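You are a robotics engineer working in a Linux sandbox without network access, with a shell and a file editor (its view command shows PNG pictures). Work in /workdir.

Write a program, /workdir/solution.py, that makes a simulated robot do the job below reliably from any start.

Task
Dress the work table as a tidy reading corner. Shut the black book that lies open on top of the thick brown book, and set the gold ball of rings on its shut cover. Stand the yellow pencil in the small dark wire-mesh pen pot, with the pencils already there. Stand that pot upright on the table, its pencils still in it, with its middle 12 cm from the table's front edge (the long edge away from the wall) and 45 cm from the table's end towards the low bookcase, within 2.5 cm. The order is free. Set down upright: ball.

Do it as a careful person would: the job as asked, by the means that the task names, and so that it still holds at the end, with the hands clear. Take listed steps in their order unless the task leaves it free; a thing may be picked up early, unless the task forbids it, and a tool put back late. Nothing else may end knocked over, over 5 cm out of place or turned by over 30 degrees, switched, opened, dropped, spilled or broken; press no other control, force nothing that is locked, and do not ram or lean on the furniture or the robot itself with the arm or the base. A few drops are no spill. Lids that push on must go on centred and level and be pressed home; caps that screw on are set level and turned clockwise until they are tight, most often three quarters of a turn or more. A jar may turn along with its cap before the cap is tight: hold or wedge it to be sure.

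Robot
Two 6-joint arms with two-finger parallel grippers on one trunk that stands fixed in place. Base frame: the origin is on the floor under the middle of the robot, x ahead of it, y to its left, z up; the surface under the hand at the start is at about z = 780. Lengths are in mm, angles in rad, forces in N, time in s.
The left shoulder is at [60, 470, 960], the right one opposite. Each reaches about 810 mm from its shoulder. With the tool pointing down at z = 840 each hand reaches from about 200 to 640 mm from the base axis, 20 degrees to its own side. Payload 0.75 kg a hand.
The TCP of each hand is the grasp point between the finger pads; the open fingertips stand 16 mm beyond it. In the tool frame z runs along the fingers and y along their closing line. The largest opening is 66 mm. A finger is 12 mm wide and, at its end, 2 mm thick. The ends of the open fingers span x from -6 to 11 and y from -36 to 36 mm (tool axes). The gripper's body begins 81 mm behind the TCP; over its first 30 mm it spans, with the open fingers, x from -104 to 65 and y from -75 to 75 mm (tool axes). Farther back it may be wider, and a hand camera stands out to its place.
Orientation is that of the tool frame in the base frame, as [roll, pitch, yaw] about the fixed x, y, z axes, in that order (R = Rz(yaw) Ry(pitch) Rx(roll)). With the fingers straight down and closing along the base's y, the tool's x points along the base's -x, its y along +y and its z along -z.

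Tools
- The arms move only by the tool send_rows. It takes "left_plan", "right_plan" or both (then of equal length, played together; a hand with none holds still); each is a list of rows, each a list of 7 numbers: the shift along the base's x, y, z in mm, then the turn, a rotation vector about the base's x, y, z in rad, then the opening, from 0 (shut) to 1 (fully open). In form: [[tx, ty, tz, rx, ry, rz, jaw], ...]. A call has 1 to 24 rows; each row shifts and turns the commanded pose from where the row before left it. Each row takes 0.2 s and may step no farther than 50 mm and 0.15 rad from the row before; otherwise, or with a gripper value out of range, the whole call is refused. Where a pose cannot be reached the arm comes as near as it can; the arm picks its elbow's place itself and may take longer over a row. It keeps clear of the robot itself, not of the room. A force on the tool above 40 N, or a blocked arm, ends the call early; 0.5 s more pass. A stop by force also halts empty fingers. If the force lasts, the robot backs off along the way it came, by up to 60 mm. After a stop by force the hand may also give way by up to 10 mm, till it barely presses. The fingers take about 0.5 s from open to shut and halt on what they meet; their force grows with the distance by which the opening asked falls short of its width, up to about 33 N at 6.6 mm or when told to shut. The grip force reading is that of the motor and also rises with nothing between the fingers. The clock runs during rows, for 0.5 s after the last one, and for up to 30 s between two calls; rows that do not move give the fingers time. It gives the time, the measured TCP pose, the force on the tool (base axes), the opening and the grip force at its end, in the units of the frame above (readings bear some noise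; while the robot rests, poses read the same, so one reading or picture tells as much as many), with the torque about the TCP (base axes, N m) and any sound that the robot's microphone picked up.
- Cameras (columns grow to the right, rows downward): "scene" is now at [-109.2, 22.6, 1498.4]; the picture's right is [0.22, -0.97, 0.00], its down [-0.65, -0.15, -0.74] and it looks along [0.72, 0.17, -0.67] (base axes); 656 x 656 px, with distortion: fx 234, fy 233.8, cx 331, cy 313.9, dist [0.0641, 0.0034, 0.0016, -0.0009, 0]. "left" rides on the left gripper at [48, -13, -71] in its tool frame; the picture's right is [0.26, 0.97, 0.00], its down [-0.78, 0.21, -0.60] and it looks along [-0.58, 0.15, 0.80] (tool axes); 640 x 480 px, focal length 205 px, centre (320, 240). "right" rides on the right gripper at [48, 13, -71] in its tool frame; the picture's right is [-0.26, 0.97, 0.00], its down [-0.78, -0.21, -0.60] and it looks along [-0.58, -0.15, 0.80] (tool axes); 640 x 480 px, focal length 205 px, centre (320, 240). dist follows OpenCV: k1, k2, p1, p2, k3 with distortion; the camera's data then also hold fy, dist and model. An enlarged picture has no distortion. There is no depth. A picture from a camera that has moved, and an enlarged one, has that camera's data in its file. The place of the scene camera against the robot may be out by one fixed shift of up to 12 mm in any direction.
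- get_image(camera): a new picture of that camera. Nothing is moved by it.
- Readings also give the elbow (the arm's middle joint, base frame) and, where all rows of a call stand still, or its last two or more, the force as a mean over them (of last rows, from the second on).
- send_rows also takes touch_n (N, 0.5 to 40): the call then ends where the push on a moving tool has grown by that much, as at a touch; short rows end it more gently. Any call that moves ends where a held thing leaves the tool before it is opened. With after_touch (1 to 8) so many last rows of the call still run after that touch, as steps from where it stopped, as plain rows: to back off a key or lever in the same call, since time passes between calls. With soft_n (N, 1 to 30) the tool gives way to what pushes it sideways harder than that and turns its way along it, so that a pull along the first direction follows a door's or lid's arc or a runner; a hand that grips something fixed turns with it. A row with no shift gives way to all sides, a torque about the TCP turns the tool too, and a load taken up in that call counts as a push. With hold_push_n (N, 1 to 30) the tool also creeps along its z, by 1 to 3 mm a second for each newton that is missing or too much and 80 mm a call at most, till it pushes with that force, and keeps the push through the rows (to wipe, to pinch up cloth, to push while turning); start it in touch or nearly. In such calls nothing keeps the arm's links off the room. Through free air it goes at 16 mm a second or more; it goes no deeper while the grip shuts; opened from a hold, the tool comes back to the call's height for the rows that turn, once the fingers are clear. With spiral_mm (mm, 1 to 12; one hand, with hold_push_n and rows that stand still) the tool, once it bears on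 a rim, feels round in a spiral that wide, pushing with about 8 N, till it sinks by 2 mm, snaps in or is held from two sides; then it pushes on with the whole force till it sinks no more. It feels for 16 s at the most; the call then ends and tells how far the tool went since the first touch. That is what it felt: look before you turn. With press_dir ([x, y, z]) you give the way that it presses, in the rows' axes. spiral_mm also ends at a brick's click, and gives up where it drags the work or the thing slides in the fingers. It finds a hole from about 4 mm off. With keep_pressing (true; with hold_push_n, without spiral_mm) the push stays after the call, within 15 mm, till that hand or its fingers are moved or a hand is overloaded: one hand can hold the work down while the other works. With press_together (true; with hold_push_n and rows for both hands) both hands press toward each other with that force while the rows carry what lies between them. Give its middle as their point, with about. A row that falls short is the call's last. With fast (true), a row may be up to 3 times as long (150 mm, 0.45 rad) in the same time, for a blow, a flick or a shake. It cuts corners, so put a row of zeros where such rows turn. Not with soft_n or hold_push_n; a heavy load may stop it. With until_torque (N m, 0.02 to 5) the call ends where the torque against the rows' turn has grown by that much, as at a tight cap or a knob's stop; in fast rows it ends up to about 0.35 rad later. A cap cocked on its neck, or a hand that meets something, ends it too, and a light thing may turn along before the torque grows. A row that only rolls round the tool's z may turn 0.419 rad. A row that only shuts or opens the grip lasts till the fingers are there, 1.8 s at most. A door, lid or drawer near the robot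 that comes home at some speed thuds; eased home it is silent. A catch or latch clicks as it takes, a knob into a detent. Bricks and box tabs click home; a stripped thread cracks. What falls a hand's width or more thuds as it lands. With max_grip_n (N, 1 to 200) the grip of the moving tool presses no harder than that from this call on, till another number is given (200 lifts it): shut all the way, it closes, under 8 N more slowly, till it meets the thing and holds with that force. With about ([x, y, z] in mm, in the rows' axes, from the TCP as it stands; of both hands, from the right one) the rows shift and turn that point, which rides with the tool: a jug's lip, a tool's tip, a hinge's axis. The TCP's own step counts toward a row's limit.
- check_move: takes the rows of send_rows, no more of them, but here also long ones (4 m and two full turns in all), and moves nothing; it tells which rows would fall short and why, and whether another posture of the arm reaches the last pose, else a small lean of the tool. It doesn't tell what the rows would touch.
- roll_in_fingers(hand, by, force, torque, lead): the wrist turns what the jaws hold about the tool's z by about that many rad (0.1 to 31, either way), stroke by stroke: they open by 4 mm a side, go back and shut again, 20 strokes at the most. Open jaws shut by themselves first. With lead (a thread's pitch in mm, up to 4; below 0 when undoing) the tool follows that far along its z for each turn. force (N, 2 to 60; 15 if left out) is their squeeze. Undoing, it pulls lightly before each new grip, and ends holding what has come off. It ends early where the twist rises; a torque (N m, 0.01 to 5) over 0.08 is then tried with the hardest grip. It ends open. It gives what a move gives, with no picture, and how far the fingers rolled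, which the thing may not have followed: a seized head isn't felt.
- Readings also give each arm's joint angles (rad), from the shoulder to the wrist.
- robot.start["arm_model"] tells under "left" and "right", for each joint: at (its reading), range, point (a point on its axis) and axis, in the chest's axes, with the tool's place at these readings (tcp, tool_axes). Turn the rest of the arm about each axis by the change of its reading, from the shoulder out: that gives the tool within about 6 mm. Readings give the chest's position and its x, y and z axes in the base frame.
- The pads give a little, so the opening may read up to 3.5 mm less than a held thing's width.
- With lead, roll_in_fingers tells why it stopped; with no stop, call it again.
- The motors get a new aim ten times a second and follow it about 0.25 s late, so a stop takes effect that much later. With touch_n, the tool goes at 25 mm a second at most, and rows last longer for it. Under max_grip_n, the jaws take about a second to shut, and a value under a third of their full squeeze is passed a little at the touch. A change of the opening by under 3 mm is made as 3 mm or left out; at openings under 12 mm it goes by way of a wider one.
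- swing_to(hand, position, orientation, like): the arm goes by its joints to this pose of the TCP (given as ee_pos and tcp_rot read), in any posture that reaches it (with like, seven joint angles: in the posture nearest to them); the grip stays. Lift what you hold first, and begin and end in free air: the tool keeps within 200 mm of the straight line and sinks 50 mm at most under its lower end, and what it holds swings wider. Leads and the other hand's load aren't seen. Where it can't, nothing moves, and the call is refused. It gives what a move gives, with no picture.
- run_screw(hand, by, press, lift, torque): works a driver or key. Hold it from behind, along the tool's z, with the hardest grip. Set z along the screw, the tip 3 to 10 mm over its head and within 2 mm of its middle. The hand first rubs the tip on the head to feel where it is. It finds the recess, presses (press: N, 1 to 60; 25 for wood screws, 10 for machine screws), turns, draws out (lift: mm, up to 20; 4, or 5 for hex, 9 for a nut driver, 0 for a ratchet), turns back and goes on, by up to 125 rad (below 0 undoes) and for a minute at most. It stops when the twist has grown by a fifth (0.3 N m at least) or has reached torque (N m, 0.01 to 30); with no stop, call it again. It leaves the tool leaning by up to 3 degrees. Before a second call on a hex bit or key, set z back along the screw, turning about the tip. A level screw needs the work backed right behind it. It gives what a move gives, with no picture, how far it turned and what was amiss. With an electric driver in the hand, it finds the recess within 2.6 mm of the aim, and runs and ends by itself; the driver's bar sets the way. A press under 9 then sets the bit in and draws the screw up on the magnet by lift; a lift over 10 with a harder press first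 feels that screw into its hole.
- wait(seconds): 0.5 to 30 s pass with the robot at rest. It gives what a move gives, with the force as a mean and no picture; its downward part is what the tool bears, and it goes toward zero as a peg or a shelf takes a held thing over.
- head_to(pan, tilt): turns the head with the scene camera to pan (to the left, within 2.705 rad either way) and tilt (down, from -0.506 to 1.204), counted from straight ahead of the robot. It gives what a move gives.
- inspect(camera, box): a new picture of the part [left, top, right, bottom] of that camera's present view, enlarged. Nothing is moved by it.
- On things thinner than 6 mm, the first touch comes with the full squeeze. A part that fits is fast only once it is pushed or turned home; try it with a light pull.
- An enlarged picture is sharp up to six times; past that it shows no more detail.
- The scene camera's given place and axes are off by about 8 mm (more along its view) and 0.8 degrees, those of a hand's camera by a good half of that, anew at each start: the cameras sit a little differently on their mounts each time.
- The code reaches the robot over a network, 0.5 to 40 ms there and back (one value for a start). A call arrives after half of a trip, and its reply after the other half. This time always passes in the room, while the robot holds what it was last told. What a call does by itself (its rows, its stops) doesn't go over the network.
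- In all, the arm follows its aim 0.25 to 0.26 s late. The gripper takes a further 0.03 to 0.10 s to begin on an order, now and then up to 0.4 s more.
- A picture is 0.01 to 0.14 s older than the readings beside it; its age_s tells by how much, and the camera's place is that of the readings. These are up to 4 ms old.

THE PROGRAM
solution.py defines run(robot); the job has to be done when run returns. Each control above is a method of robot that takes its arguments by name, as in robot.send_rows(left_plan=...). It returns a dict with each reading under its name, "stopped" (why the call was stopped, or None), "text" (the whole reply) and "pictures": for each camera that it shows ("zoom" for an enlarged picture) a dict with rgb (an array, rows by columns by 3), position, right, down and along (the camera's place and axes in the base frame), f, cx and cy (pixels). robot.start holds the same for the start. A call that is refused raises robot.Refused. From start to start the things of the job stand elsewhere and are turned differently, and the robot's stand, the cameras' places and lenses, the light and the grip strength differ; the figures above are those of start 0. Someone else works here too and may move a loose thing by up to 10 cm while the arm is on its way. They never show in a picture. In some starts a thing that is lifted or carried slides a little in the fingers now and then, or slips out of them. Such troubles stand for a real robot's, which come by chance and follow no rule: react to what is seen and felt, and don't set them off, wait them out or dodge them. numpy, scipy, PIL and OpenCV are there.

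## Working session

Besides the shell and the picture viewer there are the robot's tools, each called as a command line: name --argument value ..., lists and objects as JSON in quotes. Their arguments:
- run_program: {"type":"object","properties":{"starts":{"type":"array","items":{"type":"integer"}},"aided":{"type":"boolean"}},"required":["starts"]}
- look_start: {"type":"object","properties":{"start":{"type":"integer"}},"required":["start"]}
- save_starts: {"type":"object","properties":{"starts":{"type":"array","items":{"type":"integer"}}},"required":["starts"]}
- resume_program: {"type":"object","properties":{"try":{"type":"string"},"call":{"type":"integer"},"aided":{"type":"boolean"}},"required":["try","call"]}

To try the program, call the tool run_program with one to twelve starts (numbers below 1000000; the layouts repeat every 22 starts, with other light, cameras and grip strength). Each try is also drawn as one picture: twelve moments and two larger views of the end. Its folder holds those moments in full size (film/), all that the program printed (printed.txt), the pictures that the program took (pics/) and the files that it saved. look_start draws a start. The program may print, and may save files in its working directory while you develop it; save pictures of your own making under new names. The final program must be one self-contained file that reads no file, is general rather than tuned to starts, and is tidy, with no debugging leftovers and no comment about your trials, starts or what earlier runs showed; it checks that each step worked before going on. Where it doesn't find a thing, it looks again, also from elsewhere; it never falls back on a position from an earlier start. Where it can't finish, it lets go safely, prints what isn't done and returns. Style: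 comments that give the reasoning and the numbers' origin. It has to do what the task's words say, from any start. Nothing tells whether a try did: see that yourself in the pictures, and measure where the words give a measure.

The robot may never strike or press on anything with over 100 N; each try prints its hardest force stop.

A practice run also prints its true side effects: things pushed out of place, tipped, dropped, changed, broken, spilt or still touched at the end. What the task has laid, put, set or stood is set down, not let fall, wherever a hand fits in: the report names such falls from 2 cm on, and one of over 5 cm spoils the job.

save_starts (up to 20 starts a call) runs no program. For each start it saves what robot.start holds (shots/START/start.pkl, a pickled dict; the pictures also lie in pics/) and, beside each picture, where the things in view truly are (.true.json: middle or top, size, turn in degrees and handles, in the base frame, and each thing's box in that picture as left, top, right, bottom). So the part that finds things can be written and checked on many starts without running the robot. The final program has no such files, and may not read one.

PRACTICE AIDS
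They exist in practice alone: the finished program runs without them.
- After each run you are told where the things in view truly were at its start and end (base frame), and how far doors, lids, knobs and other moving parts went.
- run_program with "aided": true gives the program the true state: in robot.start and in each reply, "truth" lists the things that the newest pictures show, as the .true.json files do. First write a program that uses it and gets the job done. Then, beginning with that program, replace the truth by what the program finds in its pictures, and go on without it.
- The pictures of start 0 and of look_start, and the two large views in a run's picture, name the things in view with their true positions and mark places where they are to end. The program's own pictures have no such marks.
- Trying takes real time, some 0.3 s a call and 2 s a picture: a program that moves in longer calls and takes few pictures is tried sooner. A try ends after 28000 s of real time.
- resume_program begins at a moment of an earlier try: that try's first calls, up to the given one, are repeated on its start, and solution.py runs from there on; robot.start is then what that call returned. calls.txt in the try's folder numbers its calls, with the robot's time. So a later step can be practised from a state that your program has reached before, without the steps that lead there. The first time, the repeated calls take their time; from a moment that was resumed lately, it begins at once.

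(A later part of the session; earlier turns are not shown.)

```bash
cd /workdir && ls && wc -l src/* && cat runs/014_start5/dev.txt | head -150
```

```text
dev
dev.txt
mk
pics
runs
shots
solution.py
src
start0
  243 src/10_geometry.py
  174 src/20_table.py
  341 src/30_arm.py
  365 src/40_things.py
  195 src/45_ball.py
  233 src/50_plans.py
  379 src/60_job.py
 1930 total
45 find_pot [542.2 102. ]
46 find_pencil [552.1 262.6 784. ] stand 0.11 lie 0.69
46 survey goal [335.6 198.5] book [430.  -97.8] [  0.3 169.4] ball [ 294.  -232.   828.5]
46 plan_pot left [1.57, -0.2, -1.0, 0.0] 0.1
55 find_pot [545.2 102.9]
59 grip 3.2
68 touch_down [-0.5 -0.6  0.5] 0.3
78 find_pot [336.7 198.4]
79 find_pencil [552.1 262.6 784. ] stand 0.16 lie 0.69
79 survey goal [335.6 198.5] book [430.  -97.8] [  0.3 169.4] ball [ 294.  -232.   828.5]
79 plan_cover right [-1.0, 1.0, 65.0, 0.5, -0.6, 0.0] 1.7
86 sight FAILED the right hand can't find itself over the table
95 send FAILED the right arm was stopped: stopped in row 12 (right hand): the force on the tool passed its limit at 40 N (the readings are from after the stop); the commanded pose is now the measured one
105 find_pot [336.7 198.4]
106 find_pencil [549.3 258.5 784. ] stand 0.16 lie 0.68
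106 survey goal [335.6 198.5] book [429.6 -90.1] [357.2 185.2] ball [ 244.  -224.   828.5]
106 plan_cover right [-1.0, 1.0, 80.0, 0.5, -0.4, 0.0] 1.0
117 send FAILED the right arm was stopped: stopped in row 2 (right hand): the force on the tool passed its limit at 40 N (the readings are from after the stop); the commanded pose is now the measured one
117 settle FAILED the right arm was stopped: stopped in row 2 (right hand): the force on the tool passed its limit at 40 N (the readings are from after the stop); the commanded pose is now the measured one
126 find_pot [336.7 198.4]
127 find_pencil [552.1 262.5 784. ] stand 0.16 lie 0.69
127 survey goal [335.6 198.5] book [429.4 -90.1] [357.2 185.1] ball [ 244.  -224.   828.5]
127 plan_pencil left [1.0, 128.0, 0.55, 0.0] 0.8
135 refit_pencil [-2.7  1.3  0. ] 0.61
139 touch_down [2.2 1.1 1. ] 0.6
140 grip 5.8
140 plan_standing left [0.52, 4.0] 1.1
146 refit_pencil [ 0.1 -2.2  5.4] 0.61
146 plan_standing left [0.0, 4.0] 0.7
160 find_pot [336.7 198.2]
160 find_pencil FAILED the yellow pencil is not in view
166 find_pencil [347.1 168.7 867.1] stand 0.52 lie 0.20
167 find_pencil FAILED the yellow pencil is not in view
167 survey goal [335.6 198.5] book [429.5 -90.1] [357.2 185.1] ball [ 244.  -224.   828.5]
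172 find_pot [336.7 198.2]
172 find_pencil FAILED the yellow pencil is not in view
178 find_pencil [347.1 168.7 867.1] stand 0.53 lie 0.19
179 find_pencil FAILED the yellow pencil is not in view
179 survey goal [335.6 198.5] book [429.4 -90.1] [357.2 185.1] ball [ 244.  -223.   828.5]
184 find_pot [336.7 198.4]
184 find_pencil FAILED the yellow pencil is not in view
190 find_pencil [347.1 168.9 867.1] stand 0.51 lie 0.17
191 find_pencil FAILED the yellow pencil is not in view
191 survey goal [335.6 198.5] book [429.4 -90.1] [357.2 185.1] ball [ 244.  -224.   828.5]
191 plan_cover right [-1.0, 1.0, 80.0, 0.5, -0.4, 0.0] 1.0
195 sight FAILED the right hand can't find itself over the table
198 sight FAILED the right hand can't find itself over the table
208 find_pot [336.7 198.2]
208 find_pencil FAILED the yellow pencil is not in view
214 find_pencil [347.1 168.7 867.1] stand 0.52 lie 0.00
215 find_pencil FAILED the yellow pencil is not in view
215 survey goal [335.6 198.5] book [434.2 -91.5] [358.6 185.2] ball [ 244.  -224.   828.5]
215 plan_cover right [-1.0, 1.0, 80.0, 0.5, -0.4, 0.0] 0.8
222 sight FAILED the right hand can't find itself over the table
232 find_pot [336.5 198.2]
232 find_pencil FAILED the yellow pencil is not in view
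238 find_pencil [346.9 168.7 867.1] stand 0.52 lie 0.00
239 find_pencil FAILED the yellow pencil is not in view
239 survey goal [335.6 198.5] book [438.  -86.3] [358.7 185. ] ball [ 245.  -224.   828.5]
244 find_pot [336.7 198.4]
244 find_pencil FAILED the yellow pencil is not in view
250 find_pencil [347.1 168.9 867.1] stand 0.52 lie 0.18
251 find_pencil FAILED the yellow pencil is not in view
251 survey goal [335.6 198.5] book [438.1 -86.3] [358.7 185.1] ball [ 244.  -224.   828.5]
256 find_pot [336.7 198.4]
256 find_pencil FAILED the yellow pencil is not in view
262 find_pencil [347.1 168.9 867.1] stand 0.52 lie 0.00
263 find_pencil FAILED the yellow pencil is not in view
263 survey goal [335.6 198.5] book [438.1 -86.3] [358.7 185.1] ball [ 244.  -224.   828.5]
263 plan_cover right [-1.0, 1.0, 80.0, 0.5, -0.4, 0.0] 0.9
280 find_pot [336.7 198.2]
280 find_pencil FAILED the yellow pencil is not in view
286 find_pencil [347.1 168.7 867.1] stand 0.53 lie 0.00
287 find_pencil FAILED the yellow pencil is not in view
287 survey goal [335.6 198.5] book [441.5 -85.8] [360.2 185. ] ball [ 244.  -224.   828.5]
287 plan_cover right [-1.0, 1.0, 65.0, 0.5, 0.0, 0.0] 1.0
291 sight FAILED the right hand can't find itself over the table
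298 send FAILED the right arm was stopped: stopped in row 2 (right hand): the force on the tool passed its limit at 40 N (the readings are from after the stop); the commanded pose is now the measured one
298 settle FAILED the right arm was stopped: stopped in row 2 (right hand): the force on the tool passed its limit at 40 N (the readings are from after the stop); the commanded pose is now the measured one
307 find_pot [336.7 198.4]
307 find_pencil FAILED the yellow pencil is not in view
313 find_pencil [347.1 168.9 867.1] stand 0.52 lie 0.00
314 find_pencil [412.2  56.4 784. ] stand 0.26 lie 0.46
314 survey goal [335.6 198.5] book [447.  -57.8] [357.  185.1] ball [ 245.  -224.   828.5]
314 plan_pencil FAILED no arm has a clear way to the pencil
319 find_pot [336.7 198.4]
319 find_pencil FAILED the yellow pencil is not in view
325 find_pencil [347.1 168.9 867.1] stand 0.53 lie 0.00
326 find_pencil [409.8  56.2 784. ] stand 0.26 lie 0.46
326 survey goal [335.6 198.5] book [447.  -57.8] [357.  185.1] ball [ 244.  -224.   828.5]
326 plan_pencil FAILED no arm has a clear way to the pencil
331 find_pot [336.5 198.2]
331 find_pencil FAILED the yellow pencil is not in view
337 find_pencil [346.9 168.7 867.1] stand 0.52 lie 0.17
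338 find_pencil [419.7  56.2 784. ] stand 0.27 lie 0.46
338 survey goal [335.6 198.5] book [447.  -57.8] [357.  185.1] ball [ 245.  -224.   828.5]
338 plan_pencil FAILED no arm has a clear way to the pencil
343 find_pot [336.7 198.4]
343 find_pencil FAILED the yellow pencil is not in view
349 find_pencil [347.1 168.9 867.1] stand 0.53 lie 0.00
350 find_pencil [412.4  56.4 784. ] stand 0.26 lie 0.46
350 survey goal [335.6 198.5] book [447.  -57.8] [357.  185.1] ball [ 245.  -224.   828.5]
350 plan_pencil FAILED no arm has a clear way to the pencil
355 find_pot [336.5 198.2]
355 find_pencil FAILED the yellow pencil is not in view
361 find_pencil [346.9 168.7 867.1] stand 0.51 lie 0.00
362 find_pencil [412.4  56.4 784. ] stand 0.27 lie 0.46
362 survey goal [335.6 198.5] book [447.  -57.8] [357.  185.1] ball [ 244.  -224.   828.5]
362 plan_pencil FAILED no arm has a clear way to the pencil
367 find_pot [336.5 198.2]
367 find_pencil FAILED the yellow pencil is not in view
373 find_pencil [346.9 168.7 867.1] stand 0.50 lie 0.00
374 find_pencil [417.4  56.2 784. ] stand 0.27 lie 0.46
374 survey goal [335.6 198.5] book [447.1 -57.8] [357.  185.1] ball [ 244.  -224.   828.5]
379 find_pot [336.7 198.4]
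379 find_pencil FAILED the yellow pencil is not in view
385 find_pencil [347.1 168.9 867.1] stand 0.53 lie 0.18
386 find_pencil [409.6  56.3 784. ] stand 0.26 lie 0.46
386 survey goal [335.6 198.5] book [447.  -57.8] [357.  185.1] ball [ 245.  -224.   828.5]
391 find_pot [336.5 198.4]
391 find_pencil FAILED the yellow pencil is not in view
397 find_pencil [346.9 168.9 867.1] stand 0.51 lie 0.00
398 find_pencil [412.2  56.4 784. ] stand 0.26 lie 0.47
398 survey goal [335.6 198.5] book [447.  -57.8] [357.  185.1] ball [ 244.  -224.   828.5]
```

```bash
cd /workdir && cat src/60_job.py
```

```text
# ---------------------------------------------------------------- the job

ABOVE_ALL = 975.0  # 25 over the highest thing in the way, a pencil in the pot
FROM_FRONT, FROM_END = 120.0, 450.0  # where the pot is to stand


def raised(pose, height):
    return pose[0] + height * UP, pose[1]


def backed(pose, distance):
    return pose[0] - distance * pose[1][:, 2], pose[1]


class Job:
    def __init__(self, robot):
        self.arms = [Arm(robot, side) for side in ("left", "right")]
        self.head = Head(robot)
        self.away = set(self.arms)  # the arms that aren't parked
        self.book = self.pot = self.pencil = self.ball = self.ball_middle = None

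    # ---- getting about

    def swing(self, arm, pose, pace=30.0):
        self.away.add(arm)
        arm.swing(pose, pace)

    def park(self, arm):
        """Out of the head's view of the things, and tilted to see the table's front edge."""
        if arm in self.away:
            arm.follow([self.overhead(arm, arm.pose)])
            arm.swing((np.array([290.0, np.sign(arm.chain.shoulder[1]) * 500, 1100]), turn([0, 0.3, 0]) @ TOOL_DOWN))
            self.away.remove(arm)

    def look_out(self, arm):
        """Brings a hand high over its half of the things."""
        self.swing(arm, (np.array([400.0, np.sign(arm.chain.shoulder[1]) * 250 - 50, 1060]), TOOL_DOWN))

    def overhead(self, arm, pose):
        """A pose lifted till the whole hand is above all things, and drawn in as far as the reach asks."""
        place, axes = pose
        lowest = place[2] + (hand_points(WIDEST) @ axes.T)[:, 2].min()
        inward = unit((arm.chain.shoulder - place) * [1, 1, 0])
        places = place + max(ABOVE_ALL - lowest, 0) * UP + np.outer(np.arange(0, 200, 10), inward)
        slack = arm.posture(places, np.tile(axes, (len(places), 1, 1)))[1]
        return places[np.argmax(slack > 0.05)], axes

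    def sight(self, arm):
        """Where too little wood is in view, a sighting from a posture near by still holds."""
        try:
            arm.sight(self.table)
        except Failed:
            if abs(arm.q - arm.q_sighted).max() > 0.6:
                raise

    def go_to(self, arm, pose):
        """Comes down on a pose from above. A large move spoils the arm's calibration, so it
        sights the table before it goes down, and again when it is there."""
        self.swing(arm, self.overhead(arm, pose))
        self.sight(arm)
        arm.follow([pose])
        self.sight(arm)

    def recover(self, arm):
        """After a failure: takes back what the hand holds the way it came, lets go and parks."""
        if arm not in self.away:
            return
        if arm.holds:
            first, *rest = arm.trail
            start = arm.true_pose(first, arm.error)
            arm.drive([q for q in rest[::-1] if arm.true_pose(q, arm.error)[0][2] > start[0][2] + 6] or [arm.q], 12.0)
            arm.touch_down(start)
        arm.open_to(max(arm.opening, BALL_OPENING))
        if arm.pose[0][2] < ABOVE_ALL and arm.posture(*backed(arm.pose, 40))[1] > 0:
            arm.follow([backed(arm.pose, 40)], 8)
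        self.park(arm)

    # ---- looking

    def from_around(self, arm, look):
        """Gives look() from where the hand is, or else from one of some places near by."""
        place, axes = arm.pose
        for shift in ([-30, 90, 20], [40, -90, 40], [-50, 0, 70]):
            with suppress(Failed):
                return look()
            self.swing(arm, (place + shift, axes))
        return look()

    def calibrate(self):
        """Makes the cameras, the fingers and the map agree, and finds where the pot belongs."""
        for arm in self.arms:
            self.park(arm)
        self.sweep = self.head.sweep()
        self.table = GrainMap(self.sweep)
        sightings = []
        for arm in self.arms:
            self.look_out(arm)
            self.from_around(arm, arm.find_fingers)
            arm.feel_play()
            sightings.append(self.from_around(arm, lambda: arm.sight(self.table)))
            self.park(arm)
            with suppress(Failed):
                sightings.append(arm.sight(self.table))
        self.head.level(sightings)
        # The book is the largest thing of known size, and so gives the map its scale.
        with suppress(Failed):
            guesses = guess_open_book([self.head.posed(view) for view in self.sweep])
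            self.head.rescale(fit_open_book(self.head.zoom(guesses[0].hinge, 210), guesses, 0.03)[1])
        self.table = GrainMap([self.head.posed(view) for view in self.sweep])
        # The low bookcase stands on the left, and the left hand parks over that corner.
        left = self.arms[0]
        corner, to_wall, to_end = self.from_around(left, lambda: find_corner(left.sight(self.table)[0]))
        self.goal = corner + FROM_FRONT * to_wall - FROM_END * to_end

    def seek(self, find):
        """Gives find(views) for the head's pictures, or else for what a hand sees from above."""
        try:
            return find(self.sweep)
        except Failed as failure:
            for arm in self.arms:
                self.look_out(arm)
                arm.open_to(WIDEST)
                view = arm.sight(self.table)[0]
                self.park(arm)
                with suppress(Failed):
                    return find([view])
            raise failure

    def survey(self):
        """Finds all things afresh; those that aren't to be found are None."""
        for arm in self.arms:
            self.park(arm)
        self.sweep = self.head.sweep()
        self.table = GrainMap(self.sweep)
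        was, self.book = self.book, None
        self.pot = self.pencil = self.ball = self.ball_middle = None
        with suppress(Failed):
            self.book = self.find_book(was)
        with suppress(Failed):
            self.ball_middle = self.seek(self.spot_ball)
        with suppress(Failed):
            self.pot = self.seek(find_pot)
            with suppress(Failed):
                self.pot = find_pot([self.head.zoom(self.pot.foot + 70 * UP, 120)])
            self.pencil = self.seek(lambda views: find_pencil(views, self.pot))
            self.pencil = find_pencil([self.head.zoom(self.pencil.middle, 125)], self.pot)
        if self.pencil and self.pencil.stands:
            self.pot.pencils = np.concatenate([self.pot.pencils, [self.pencil.ends]])

    def find_book(self, was):
        try:
            guesses = guess_open_book(self.sweep)
        except Failed:
            if was is None:
                raise
            return find_shut_book(self.head.zoom(was.middle, 250), was)
        return fit_open_book(self.head.zoom(guesses[0].hinge, 210), guesses)[0]

    def spot_ball(self, views):
        """Roughly where the ball is, on the shut book or else on the table."""
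        if self.book and self.book.angle == 0:
            middle = spot_ball(views, Book.TOP + Ball.STANDS)
            if self.book.distance(middle - (Ball.STANDS + 1) * UP) < 2:
                return middle
        return spot_ball(views, TABLE_Z + Ball.STANDS)

    def look_at_ball(self):
        """The ball's whole pose, from the head and the nearer hand; views are added till it is sure."""
        middle = self.ball_middle
        arm = min(self.arms, key=lambda arm: norm(arm.chain.shoulder - middle))
        views, bearing = [self.head.zoom(middle, 70)], azimuth(middle - arm.chain.shoulder)
        arm.open_to(WIDEST)
        for swerve in (-0.6, 0.6, 0.0):
            pose = middle + 147 * UP - 20 * heading(bearing + swerve), yaw(bearing + swerve) @ TOOL_DOWN
            self.swing(arm, self.overhead(arm, pose))
            self.sight(arm)
            views.append(arm.zoom(middle, 68))
            ball, _, share = find_ball(views, middle)
            if share > 0.68:
                return ball
        raise Failed("the ball's rings can't be made out")

    def refit_ball(self, arm, ball):
        """The ball as the hand sees it from near by; the head's view adds the depth."""
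        views = [arm.zoom(ball.middle, 62), self.head.zoom(ball.middle, 70)]
        place, axes = arm.pose
        for view in views:
            for finger in finger_points(arm.width, [0, 60]):
                view.hide(place + finger @ axes.T)
        found, shifts, share = fit_ball(views, ball, np.zeros((2, 3)), (4, 2.5, 1.5, 1.0))
        if share < 0.65:
            found, shifts, share = max((found, shifts, share), find_ball(views, ball.middle), key=lambda fit: fit[2])
        if share < 0.55:
            raise Failed("the ball is not where it should be")
        return Ball(found.middle + shifts[0], found.axes, found.swivels)

    def distances(self, *but):
        """The distance functions of the things that a hand has to keep clear of."""
        found = [thing.distance for thing in (self.book, self.pot) if thing and thing not in but]
        if self.ball_middle is not None and self.ball not in but:
            found.append(lambda points: norm(points - self.ball_middle) - 50)
        return found

    # ---- the steps, each with the test that it is done

    def pot_placed(self):
        # Half of the 25 allowed; the rest is for the errors of the map and the table's corner.
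        return self.pot is not None and norm(self.pot.foot - self.goal) < 12

    def move_pot(self):
        if self.pot is None:
            raise Failed("the pen pot is not to be found")
        if self.pencil and not self.pencil.stands and line_distance(self.goal, *self.pencil.ends) < 50:
            raise Failed("the yellow pencil lies where the pot belongs")
        plan = plan_pot(self.arms, self.pot, self.goal, self.distances(self.pot))
        arm, (above, hold, lifted, over, down, off) = plan.arm, plan.poses
        arm.open_to(POT_OPENING)
        self.go_to(arm, above)
        shift = find_pot([arm.zoom(self.pot.foot + 50 * UP, 110)]).foot - self.pot.foot
        if norm(shift) > 8:
            raise Failed("the pot is no longer where it was")
        hold, lifted = (hold[0] + shift, hold[1]), (lifted[0] + shift, lifted[1])
        arm.follow([raised(hold, 32)], 10)
        arm.settle(raised(hold, 32), 3.0, 4)
        arm.follow([hold], 8)
        arm.settle(hold, 2.5, 3)
        arm.grip()
        arm.follow([lifted], 6)
        arm.settle(lifted, 4.0, 3)
        arm.follow([over], 12)
        self.sight(arm)
        arm.follow([raised(down, 8)], 5)
        arm.settle(raised(down, 8), 3.0, 3)
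        arm.touch_down(down)
        arm.open_to(POT_OPENING)
        arm.follow([off], 8)

    def book_shut(self):
        return self.book is not None and self.book.angle == 0

    def shut_book(self):
        if self.book is None:
            raise Failed("the black book is not to be found")
        plan = plan_cover(self.arms, self.book, self.distances(self.book))
        arm, poses = plan.arm, plan.poses
        arm.open_to(FORK_ENTRY)
        self.go_to(arm, poses[0])
        now = fit_open_book(self.head.zoom(self.book.hinge, 210), [self.book])[0]
        if norm(now.cover_corners() - self.book.cover_corners()).max() > 8:
            raise Failed("the cover is no longer where it was")
        arm.follow(poses[1:2], 10)
        arm.settle(poses[1], 2.0, 5)
        arm.follow(poses[2:3], 8)
        arm.open_to(FORK_OPENING)
        arm.follow(poses[3:10], 14)
        self.sight(arm)
        arm.follow(poses[10:12], 8)
        arm.settle(poses[11], 2.5, 2)
        arm.follow(poses[12:13], 5)
        arm.follow(poses[13:], 10)

    def pencil_stood(self):
        return self.pencil is not None and self.pencil.stands

    def stand_pencil(self):
        if self.pencil is None:
            raise Failed("the yellow pencil or the pot is not to be found")
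        arm = min(self.arms, key=lambda arm: norm(arm.chain.shoulder - self.pot.foot))
        plan = plan_pencil([arm], self.pencil, self.table, self.distances())
        above, hold = plan.poses
        arm.open_to(PENCIL_OPENING)
        self.go_to(arm, above)
        pencil, score = refit_pencil([arm.zoom(self.pencil.middle, 110)], self.pencil, hold[0], UP, [4, 10, 0.1])
        if score < 0.2:
            raise Failed("the pencil is no longer where it was")
        across = np.cross(UP, pencil.direction)
        hold = hold[0] + across * ((pencil.middle - hold[0]) @ across), hold[1]
        arm.follow([raised(hold, 12)], 10)
        arm.settle(raised(hold, 12), 2.0, 5)
        arm.touch_down(hold)
        arm.grip()
        pencil, held = Pencil(pencil.middle, plan.x[0] * pencil.direction), arm.pose
        over = plan_standing(arm, pencil, self.pot, self.distances(self.pot)).poses[0]
        arm.follow([above, self.overhead(arm, above)], 12)
        arm.swing(raised(over, 45), 20)
        self.sight(arm)
        # The fingers hide its lower end from the hand's camera, so the head looks.
        pencil, held = pencil.moved(held, arm.pose), arm.pose
        pencil, score = refit_pencil([self.head.zoom(pencil.middle, 130)], pencil, held[0], held[1][:, 1], [30, 8, 0.5])
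        if score < 0.15 or not arm.holds:
            raise Failed("the pencil is not in the fingers")
        over, inside, back = plan_standing(arm, pencil, self.pot, self.distances(self.pot)).poses
        arm.follow([over], 10)
        self.sight(arm)
        arm.settle(over, 1.5, 5)
        arm.follow([inside], 6)
        arm.open_to(PENCIL_OPENING)
        arm.follow([back], 8)

    def ball_set(self):
        """Upright, and on the cover with 2 cm to spare."""
        if not self.book_shut() or self.ball_middle is None or self.ball_middle[2] < Book.TOP:
            return False
        with suppress(Failed):
            self.ball = self.ball or self.look_at_ball()
            off = abs((self.ball.middle - self.book.middle) @ np.transpose([self.book.out, self.book.side]))
            return self.ball.tilt < np.radians(6) and off[0] < 45 and off[1] < 85
        return False

    def set_ball(self):
        if not self.book_shut():
            raise Failed("the book isn't shut")
        if self.ball_middle is None:
            raise Failed("the ball is not to be found")
        ball = self.ball = self.ball or self.look_at_ball()
        plan = plan_ball(self.arms, ball, self.book.middle, self.distances(ball))
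        arm, (before, hold, *way, over, down) = plan.arm, plan.poses
        for other in set(self.arms) - {arm}:
            self.park(other)
        arm.open_to(BALL_OPENING)
        self.go_to(arm, before)
        found = self.refit_ball(arm, ball)
        spin = found.axes @ ball.axes.T
        hold, ball = (found.middle + spin @ (hold[0] - ball.middle), spin @ hold[1]), found
        arm.follow([backed(hold, 14)], 8)
        arm.settle(backed(hold, 14), 1.2)
        arm.follow([hold], 3)
        arm.settle(hold, 1.5, 3)
        arm.grip()
        held = arm.pose
        arm.follow(way, 10)
        self.sight(arm)
        arm.follow([raised(over, 5)], 10)
        # The ball tips over from a tilt of 5 degrees, so how it hangs is measured twice.
        for height in (14, 6):
            self.sight(arm)
            ball, held = self.refit_ball(arm, ball.moved(held, arm.pose)), arm.pose
            spin = shortest_turn(ball.up, UP)
            down = self.book.middle + Ball.STANDS * UP + spin @ (held[0] - ball.middle), spin @ held[1]
            arm.follow([raised(down, height)], 4)
            arm.settle(raised(down, height), 1.5, 5)
        arm.touch_down(down)
        # Barely open, the fingers steady it while it rocks.
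        arm.open_to(14.0)
        arm.open_to(BALL_OPENING)
        arm.follow([backed(arm.pose, 45)], 5)

    def work(self):
        """Does what a fresh look shows to be undone, till nothing is; gives what is left."""
        steps = {"stand the pot in its place": (self.pot_placed, self.move_pot),
                 "shut the black book": (self.book_shut, self.shut_book),
                 "stand the yellow pencil in the pot": (self.pencil_stood, self.stand_pencil),
                 "set the ball on the book": (self.ball_set, self.set_ball)}
        tries = dict.fromkeys(steps, 0)
        self.calibrate()
        while True:
            self.survey()
            undone = [name for name, (done, _) in steps.items() if not done()]
            # Each step gets two tries in a row and six in all: another may clear the way for it.
            name = min(undone, key=lambda name: tries[name] // 2, default=None)
            if name is None or tries[name] == 6:
                return undone
            tries[name] += 1
            try:
                steps[name][1]()
            except Failed as failure:
                print(f"Trying to {name}: {failure}.")
                for arm in self.arms:
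                    self.recover(arm)


def run(robot):
    job = Job(robot)
    undone = job.work()
    for arm in job.arms:
        job.park(arm)
    print("Not done: " + "; ".join(undone) + "." if undone else "The reading corner is dressed.")
```

```bash
cd /workdir && cat src/50_plans.py; cat dev/lib.py; cat dev/full.py; cat mk
```

```text
# ---------------------------------------------------------------- choosing how to take hold

def finger_points(opening, backs):
    """Points on each of the tapering fingers, in the tip's axes, at these distances from their ends."""
    side, back, across, thick = lattice([-1, 1], backs, [0, 0.5, 1], [0, 1]).T
    return np.column_stack([across * (10 + 0.365 * back) - 5 - 0.145 * back,
                            side * (opening / 2 + thick * (1.4 + 0.38 * back)), -back]).reshape(2, -1, 3)


def hand_points(opening):
    """Points on the hand in the tip's axes: the fingers, then the body with the bracket on its
    -x side, the camera on its +x side, and the wrist."""
    return np.concatenate([*finger_points(opening, [0, 4, 8, 14, 22, 32, 45, 60, 80]),
                           lattice([-35, 0, 35], np.linspace(-75, 75, 7), [-97, -124, -150]),
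                           lattice([-60, -82, -104], [-24, 0, 24], [-97, -135]),
                           lattice([45, 68], [-35, 0, 35], [-75, -100]),
                           *[ring(38, 8)[0] - back * UP for back in (180, 215, 250)]])


def clearance(places, axes, opening, distances):
    """How clear of things the hand is at each pose. Its place is known best at the fingers'
    ends, so each point has to keep away by a further tenth of its distance from there."""
    points = hand_points(opening)
    world = places[..., None, :] + points @ np.swapaxes(axes, -1, -2)
    return (np.min([distance(world) for distance in distances], axis=0) + 0.1 * points[:, 2]).min(-1)


def above_table(points):
    return points[..., 2] - TABLE_Z


class Plan:
    """An arm and the poses that it is to go through, with the numbers that they came from."""

    def __init__(self, cost, arm, places, axes, x):
        self.cost, self.arm, self.poses, self.x = cost, arm, list(zip(places, axes)), x


def choose(arms, tried, places, axes, costs, crowding, what):
    """The best of the paths (path, pose) that an arm can follow. To its own cost each adds that
    of crowding(indices), which is dearer to work out, and that of an awkward posture."""
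    best = None
    order = np.argsort(costs)
    for batch in np.array_split(order, len(order) // 150 + 1):
        if best and best.cost < costs[batch[0]]:
            break
        total = costs[batch] + crowding(batch)
        keep = total < (best.cost if best else np.inf)
        batch, total = batch[keep], total[keep]
        for arm in arms if len(batch) else []:
            near = (norm(places[batch] - 216 * axes[batch][..., 2] - arm.chain.shoulder) < 610).all(1)
            if near.any():
                q, slack = arm.posture(places[batch[near]], axes[batch[near]])
                slack = np.where(abs(np.diff(q, axis=1)).max((1, 2), initial=0) < 2.0, slack.min(1), -1)
                value = np.where(slack > 0.08, total[near] + 3 * np.maximum(0.45 - slack, 0), np.inf)
                index = batch[near][value.argmin()]
                if value.min() < (best.cost if best else np.inf):
                    best = Plan(value.min(), arm, places[index], axes[index], tried[index])
    if best is None:
        raise Failed(f"no arm has a clear way to {what}")
    return best


def crowded(gap, least, ample):
    """The cost of a gap: none when it is ample, and no way through under the least."""
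    return np.where(gap < least, np.inf, 3 * np.clip((ample - gap) / (ample - least), 0, 1) ** 2)


FORK_ENTRY, FORK_OPENING, FORK_DEPTH = 52.0, 40.0, 24.0


def fork_poses(book, x, angles):
    """Poses of the hand as a fork over a side edge of the cover: it slopes down along the hinge
    and rolls with the cover. x: the edge (-1 or 1), which way up the hand is (-1 or 1), the
    distance from the hinge, the slope, and how much the hand is skewed at the start and the end."""
    edge, flip, radius, slope, first, last = x.T[:, :, None, None]
    skew = last + (first - last) * angles[..., None] / book.angle
    along = (-edge * book.side * np.cos(skew) + book.out * np.sin(skew)) * np.cos(slope) - UP * np.sin(slope)
    normal = book.radial(angles - np.pi / 2)
    axes = tool_frame(along, flip * normal)
    # The cover runs askew between the fingers, with equal play to both.
    sine = (along * normal).sum(-1, keepdims=True)
    aside = flip * axes[..., 1] * sine / np.sqrt(1 - sine ** 2) / 2
    rim = book.hinge + radius * book.radial(angles) + edge * book.side * Book.LENGTH / 2 + normal * Book.BOARD / 2
    return rim + FORK_DEPTH * (along - aside), axes


def plan_cover(arms, book, things):
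    """The fork's way in (two poses), round (ten) and out (two)."""
    skews = np.linspace(-0.6, 0.6, 7)
    tried = lattice([-1, 1], [-1, 1], [50, 65, 80, 95], [0.5, 0.65, 0.8], skews, skews)
    radius, slope = tried[:, 2], tried[:, 3]
    # At the end the lower finger is 5 above the page; it draws out level and lets the cover down.
    lowest = FORK_DEPTH / 2 * np.sin(slope) + (FORK_OPENING / 2 + 1.4) * np.cos(slope) + 1.2
    end = np.arcsin((Book.PAGE[2] + 5 + lowest - Book.TOP) / radius)
    shares = np.array([1, 1, *np.linspace(1, 0, 10), 0, 0])
    places, axes = fork_poses(book, tried, end[:, None] + np.outer(book.angle - end, shares))
    places[:, :2] -= axes[:, :2, :, 2] * [[80], [45]]
    places[:, -2:] -= 30 * unit(axes[:, -2:, :, 2] * [1, 1, 0])
    places[:, -1] -= 45 * axes[:, -1, :, 2]
    # With the camera uppermost half way round, the hand sees the table throughout.
    costs = (1.0 * (axes[:, 7, 2, 0] < 0) + abs(radius - 80) / 30 + 3 * (slope - 0.5)
             + 1.5 * abs(tried[:, 4:]).sum(1))

    def crowding(k):
        return (crowded(clearance(places[k], axes[k], FORK_ENTRY, [above_table] + things).min(1), 0, 20)
                + crowded(clearance(places[k, :6], axes[k, :6], FORK_ENTRY, [book.stack_distance]).min(1), 0, 10))

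    return choose(arms, tried, places, axes, costs, crowding, "the cover")


POT_OPENING, POT_DEPTH, POT_LIFT = 30.0, 24.0, 17.0


def plan_pot(arms, pot, goal, things):
    """The pot is wider than the hand opens, so its wall is pinched. The poses: above the hold,
    at it, lifted, over the goal, down, and above that."""
    tried = lattice(np.arange(0, 2 * np.pi, np.pi / 12), np.linspace(-0.6, 0.6, 7), [-1, 1], [-0.5, 0, 0.5])
    bearing, lean, flip, twist = tried.T[:, :, None]
    out, tangent = heading(bearing[:, 0]), heading(bearing[:, 0] + np.pi / 2)
    held = tool_frame(tangent * np.sin(lean) - UP * np.cos(lean), flip * out)
    # Leaning fingers cross the wall aslant; the middle of that stretch is square to the wall.
    hold = out * Pot.RADIUS + tangent * POT_DEPTH / 2 * np.tan(lean) + (Pot.HEIGHT - POT_DEPTH) * UP
    spin = yaw(twist[:, 0])
    places = np.stack([pot.foot + hold] * 3 + [goal + spun(spin, hold)] * 3, 1)
    places += np.outer([65, 0, POT_LIFT, POT_LIFT, 0, 65], UP)
    axes = np.stack([held] * 3 + [spin @ held] * 3, 1)
    costs = (3 * lean ** 2 + abs(twist))[:, 0]

    def crowding(k):
        return (crowded(clearance(places[k, :2], axes[k, :2], POT_OPENING, [pot.pencil_distance]).min(1), 0, 15)
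                + crowded(clearance(places[k], axes[k], POT_OPENING, things).min(1), 0, 20))

    return choose(arms, tried, places, axes, costs, crowding, "the pot")


PENCIL_OPENING = 24.0


def plan_pencil(arms, pencil, table, things):
    """The pencil is taken near the end that is to be its top, by a hand that leans towards that
    end: standing it up then leaves the hand sloping down, with its camera on top. The poses:
    above the hold and at it; x begins with the way (-1 or 1) of the end that is to go down."""
    tried = lattice([-1, 1], [108, 118, 128, 138], np.arange(0.35, 0.86, 0.1), np.linspace(-0.3, 0.3, 5))
    way, length, lean, roll = tried.T[:, :, None]
    down = way * pencil.direction
    aside = np.cross(UP, down)
    axes = turn(roll * down) @ tool_frame(down * np.sin(lean) - UP * np.cos(lean), aside)
    grip = pencil.middle - down * (length - Pencil.HALF)
    # The fingers' lower corners rest on the table, so that the pads reach under the pencil's middle.
    places = grip * [1, 1, 0] + UP * (TABLE_Z + 5 * np.sin(lean) + 4 * abs(roll)) + 2 * down
    places, axes = places[:, None] + np.outer([60, 0], UP), np.stack([axes] * 2, 1)
    # Only bare wood may be under the fingers, or they would take the cloth along.
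    under = lattice([-10, 0, 10], [-17, -12, 12, 17])
    bare = sample(table.wood, map_pixels(grip[:, None] + under[:, :1] * down[:, None] + under[:, 1:] * aside[:, None]))
    costs = 6 * (1 - bare.mean(1)) + (0.5 * (way > 0) + abs(length - 128) / 20 + 3 * abs(lean - 0.55) + 4 * abs(roll))[:, 0]

    def crowding(k):
        return crowded(clearance(places[k], axes[k], PENCIL_OPENING, things).min(1), 0, 20)

    return choose(arms, tried, places, axes, costs, crowding, "the pencil")


def plan_standing(arm, pencil, pot, things):
    """How the arm stands the pencil that it holds, lower end first, on the freest spot of the
    pot's floor. The poses: with that end over the rim, just over the floor, and the hand drawn back."""
    spots = pot.foot + lattice(np.arange(-30, 31, 2), np.arange(-30, 31, 2), [0])
    shadows = Pot(pot.foot, pot.pencils * [1, 1, 0] + TABLE_Z * UP)
    spot = spots[np.minimum(Pot.RADIUS - 2 - norm(spots - pot.foot), shadows.pencil_distance(spots)).argmax()]
    place, held = arm.pose
    tried = lattice(np.arange(-np.pi, np.pi, np.pi / 12), [4, 10, 16])
    spin = yaw(tried[:, 0]) @ shortest_turn(pencil.direction, -UP)
    places = spot + np.outer(Pot.FLOOR + tried[:, 1], UP) + spin @ (place - pencil.middle - Pencil.HALF * pencil.direction)
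    axes = np.stack([spin @ held] * 3, 1)
    places = np.stack([places + (Pot.HEIGHT + 15) * UP, places, places - 50 * axes[:, 0, :, 2]], 1)
    # Side on to the head, the pencil shows how it has slid in the fingers.
    costs = tried[:, 1] / 6 + 1.5 * (1 - abs(axes[:, 0, 0, 1])) + norm(turn_vector(spin)) / 4

    def crowding(k):
        return crowded(clearance(places[k], axes[k], PENCIL_OPENING, things + [pot.distance]).min(1), 0, 15)

    return choose([arm], tried, places, axes, costs, crowding, "the pot's mouth")


BALL_OPENING, BALL_DEPTH, BALL_LIFT = 20.0, 6.0, 15.0


def ball_holds(ball):
    """Pinches across the band of one of the two fixed rings, in the ball's axes: their numbers,
    places, axes and costs. The other rings leave the fingers room only away from the pins."""
    tried = lattice([0, 1], np.arange(0, 2 * np.pi, np.pi / 24), np.linspace(-0.8, 0.8, 9), [-1, 1])
    own = Ball(np.zeros(3), np.eye(3), ball.swivels)
    which, lean = tried[:, 0].astype(int), tried[:, 2:3]
    frames = frames_round(own.normals[which])
    out, normal = spun(np.swapaxes(frames, 1, 2), heading(tried[:, 1])), frames[:, 2]
    axes = tool_frame(np.cross(normal, out) * np.sin(lean) - out * np.cos(lean), tried[:, 3:] * normal)
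    places = out * Ball.RADII[which, None] + BALL_DEPTH * axes[:, :, 2]
    fingers = np.concatenate([*finger_points(BALL_OPENING, [0, 3, 6, 10, 15, 22]), *finger_points(Ball.BAND, [0, 3])])
    points = places[:, None] + fingers @ np.swapaxes(axes, 1, 2)
    gaps = np.where(which, own.gap(points, 1).min(1), own.gap(points, 0).min(1))
    # Held at its own top, the ball hangs upright without twisting the pinch.
    costs = crowded(gaps, 0.5, 6) + 3 * np.arccos(np.clip(out @ Ball.UPRIGHT, -1, 1)) + 1.5 * abs(lean[:, 0])
    keep = np.isfinite(costs)
    return tried[keep], places[keep], axes[keep], costs[keep]


def plan_ball(arms, ball, spot, things):
    """A hold from which the hand can stand the ball upright on a spot. The poses: before the hold,
    at it, lifted as high as the spot asks, turning (three), over the spot and on it."""
    holds, own_places, own_axes, costs = ball_holds(ball)
    offsets, axes = own_places @ ball.axes.T, ball.axes @ own_axes
    for back in (0, 35):
        gaps = clearance(ball.middle + offsets - back * axes[:, :, 2], axes, BALL_OPENING, things + [above_table])
        costs = costs + crowded(gaps, 0, 15) / 2
    tried = lattice(np.flatnonzero(np.isfinite(costs)), np.linspace(-1.6, 1.6, 9))
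    if not len(tried):
        raise Failed("the ball lies so that no ring can be pinched")
    k = tried[:, 0].astype(int)
    standing = spot + Ball.STANDS * UP
    lifted = np.append(ball.middle[:2], max(standing[2], ball.middle[2]) + BALL_LIFT)
    middles = np.array([ball.middle] * 2 + [lifted] * 4 + [standing + BALL_LIFT * UP, standing])
    whole = turn_vector(yaw(tried[:, 1]) @ shortest_turn(ball.up, UP))
    spins = turn(whole[:, None] * np.array([0, 0, 0, 1 / 3, 2 / 3, 1, 1, 1])[:, None])
    places, axes = middles + spun(spins, offsets[k, None]), spins @ axes[k, None]
    places[:, 0] -= 35 * axes[:, 0, :, 2]

    def crowding(k):
        return crowded(clearance(places[k, 3:], axes[k, 3:], BALL_OPENING, things + [above_table]).min(1), 0, 15)

    return choose(arms, np.column_stack([holds[k], tried[:, 1]]), places, axes, costs[k] + norm(whole), crowding,
                  "the ball")
import glob,pickle,time,sys
for _f in sorted(glob.glob('/workdir/src/*.py')): exec(compile(open(_f).read(),_f,'exec'))
np.set_printoptions(precision=1,suppress=True,linewidth=190)
def load(d): return pickle.load(open(f'/workdir/runs/{d}/log.pkl','rb'))
def show(im,name='a'): cv2.imwrite(f'/workdir/pics/{name}.png',np.ascontiguousarray(im[...,::-1]) if im.ndim==3 else im)
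def unplain(x):
    if isinstance(x,dict) and 'VIEW' in x:
        v=View.__new__(View); v.__dict__.update(x); v.free=np.ones(v.rgb.shape[:2],np.float32); return v
    return {k:unplain(v) for k,v in x.items()} if isinstance(x,dict) else [unplain(v) for v in x] if isinstance(x,list) else x
def data(s): return unplain(pickle.load(open(sorted(glob.glob(f'/workdir/runs/*_start{s}/data.pkl'))[-1],'rb')))
def have(): return sorted({int(p.split('start')[1].split('/')[0]) for p in glob.glob('/workdir/runs/*/data.pkl')})
def grid(ims,n,w=None):
    h=ims[0].shape[0] if w is None else int(ims[0].shape[0]*w/ims[0].shape[1]); w=w or ims[0].shape[1]
    ims=[cv2.resize(i,(w,h),interpolation=cv2.INTER_AREA) for i in ims]; ims+=[ims[0]*0]*(-len(ims)%n)
    return np.vstack([np.hstack(ims[i:i+n]) for i in range(0,len(ims),n)])
def dots(v,P,col=(255,0,0),im=None,r=1):
    im=v.rgb.copy() if im is None else im
    for u in v.project(np.asarray(P,float).reshape(-1,3)):
        if abs(u).max()<5000: cv2.circle(im,(int(round(u[0])),int(round(u[1]))),r,col,-1)
    return im
import json
def truth(s):
    T={}
    for t in json.load(open(f'/workdir/shots/{s}/pics/000_scene.true.json'))['things']:
        if t['name']!='pencil' or t['tilt']<20: T[t['name']]=t
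    return T
class Fake:
    def __init__(s,n): s.start=pickle.load(open(f'/workdir/shots/{n}/start.pkl','rb'))
def world(s):
    T=truth(s); r=Fake(s); arms=[Arm(r,'left'),Arm(r,'right')]
    c=T['cover of marsh and meadowsweet']; book=Book([*c['pivot'][:2],azimuth(np.array(T['book']['centre'])-c['pivot']),np.radians(c['now'])])
    f=np.array(T['pen pot']['centre'])*[1,1,0]+780*UP
    pot=Pot(f,np.array([leaning(f,np.array(x)) for x in ([1.25,-1.7],[1.85,-1.92])]))
    goal=f+[-209,100,0]
    p=T['pencil']; pencil=Pencil(np.array(p['centre']),heading(np.radians(p['yaw'])))
    return arms,book,pot,pencil,np.array(T['ring ball ornament']['centre']),goal
def pics(d,a,b,n=5,w=320,name='a'):
    L=load(d); ims=[]
    for i,(c,k,r) in enumerate(L):
        if c in('get_image','inspect') and a<=i<b:
            im=cv2.resize(list(r['pictures'].values())[0]['rgb'],(w,w*3//4),interpolation=cv2.INTER_AREA); cv2.putText(im,str(i),(3,16),0,.6,(255,0,0),2); ims.append(im)
    show(grid(ims,n),name)
def calls(d,a,b):
    for i,(c,k,r) in enumerate(load(d)):
        if a<=i<b:
            if c=='send_rows':
                s='left' if 'left_plan' in k else 'right'; P=np.array(k[s+'_plan'])
                print(i,s[0],len(P),P[:,:3].sum(0),'->',np.array(r[s+'_ee_pos']),'F',np.array(r[s+'_force']).round(),'w',r[s+'_gripper_width'],r['stopped'] or '')
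            elif c!='note': print(i,c,k.get('camera',''))
class End(Exception): pass
class Replay:
    class Refused(Exception): pass
    def __init__(s,d): s.L=[x for x in load(d) if x[0]!='note']; s.start=s.L[0][2]; s.i=0
    def __getattr__(s,n):
        def f(**k):
            s.i+=1
            if s.i>=len(s.L) or s.L[s.i][0]!=n: raise End(f'{s.i} {n}')
            return s.L[s.i][2]
        return f
np.set_printoptions(precision=1)
_F=open('dev.txt','w'); _R=[None]
def _say(*a): print(len(_R[0].L),*a,file=_F,flush=True)
def _spy(owner,name,fmt):
    f=getattr(owner,name) if owner else globals()[name]
    def w(*a,**k):
        try: r=f(*a,**k)
        except Failed as e: _say(name,'FAILED',e); raise
        t=fmt(r,*a)
        if t is not None: _say(name,t)
        return r
    setattr(owner,name,w) if owner else globals().__setitem__(name,w)
for _n in ('plan_pot','plan_cover','plan_pencil','plan_standing','plan_ball'): _spy(None,_n,lambda p,*a:f'{p.arm.side} {[round(float(v),2) for v in p.x]} {p.cost:.1f}')
_spy(None,'find_ball',lambda r,v,m:f'{len(v)} {r[0].middle} tilt {np.degrees(r[0].tilt):.1f} share {r[2]:.2f}')
_spy(None,'refit_pencil',lambda r,v,p,*a:f'{r[0].ends[1]-p.ends[1]} {r[1]:.2f}')
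_spy(None,'find_pot',lambda r,v:f'{r.foot[:2]}' if len(v)==1 else None)
_spy(None,'find_pencil',lambda r,v,p:f'{r.middle} stand {standing_pencil(v[0],p)[0]:.2f} lie {lying_pencil(v[0],p)[0]:.2f}' if len(v)==1 else None)
_spy(None,'fit_ball',lambda r,v,b,s,re:f'{r[0].middle-b.middle} {np.degrees(turn_vector(r[0].axes@b.axes.T))} {r[2]:.2f}' if re[0]>=4 else None)
_spy(Job,'survey',lambda r,j:f'goal {j.goal[:2]} book {j.book and j.book.x[:2]} {j.book and np.degrees(j.book.x[2:])} ball {j.ball_middle}')
_spy(Arm,'touch_down',lambda r,a,p:f'{a.pose[0]-p[0]} {np.degrees(norm(turn_vector(a.pose[1]@p[1].T))):.1f}')
_spy(Arm,'grip',lambda r,a:f'{a.width}')
_spy(Arm,'sight',lambda r,*a:None)
_spy(Arm,'send',lambda r,*a:None)
_spy(Arm,'settle',lambda r,a,p,*x:None if r else f'short {(a.pose[0]-p[0])@p[1]}')
def go(robot):
    _R[0]=robot; _run(robot)
#!/bin/sh
cd /workdir; if [ -n "$1" ]; then cat src/*.py dev/log.py dev/$1.py > solution.py; else cat src/*.py > solution.py; fi; python dev/check.py
```

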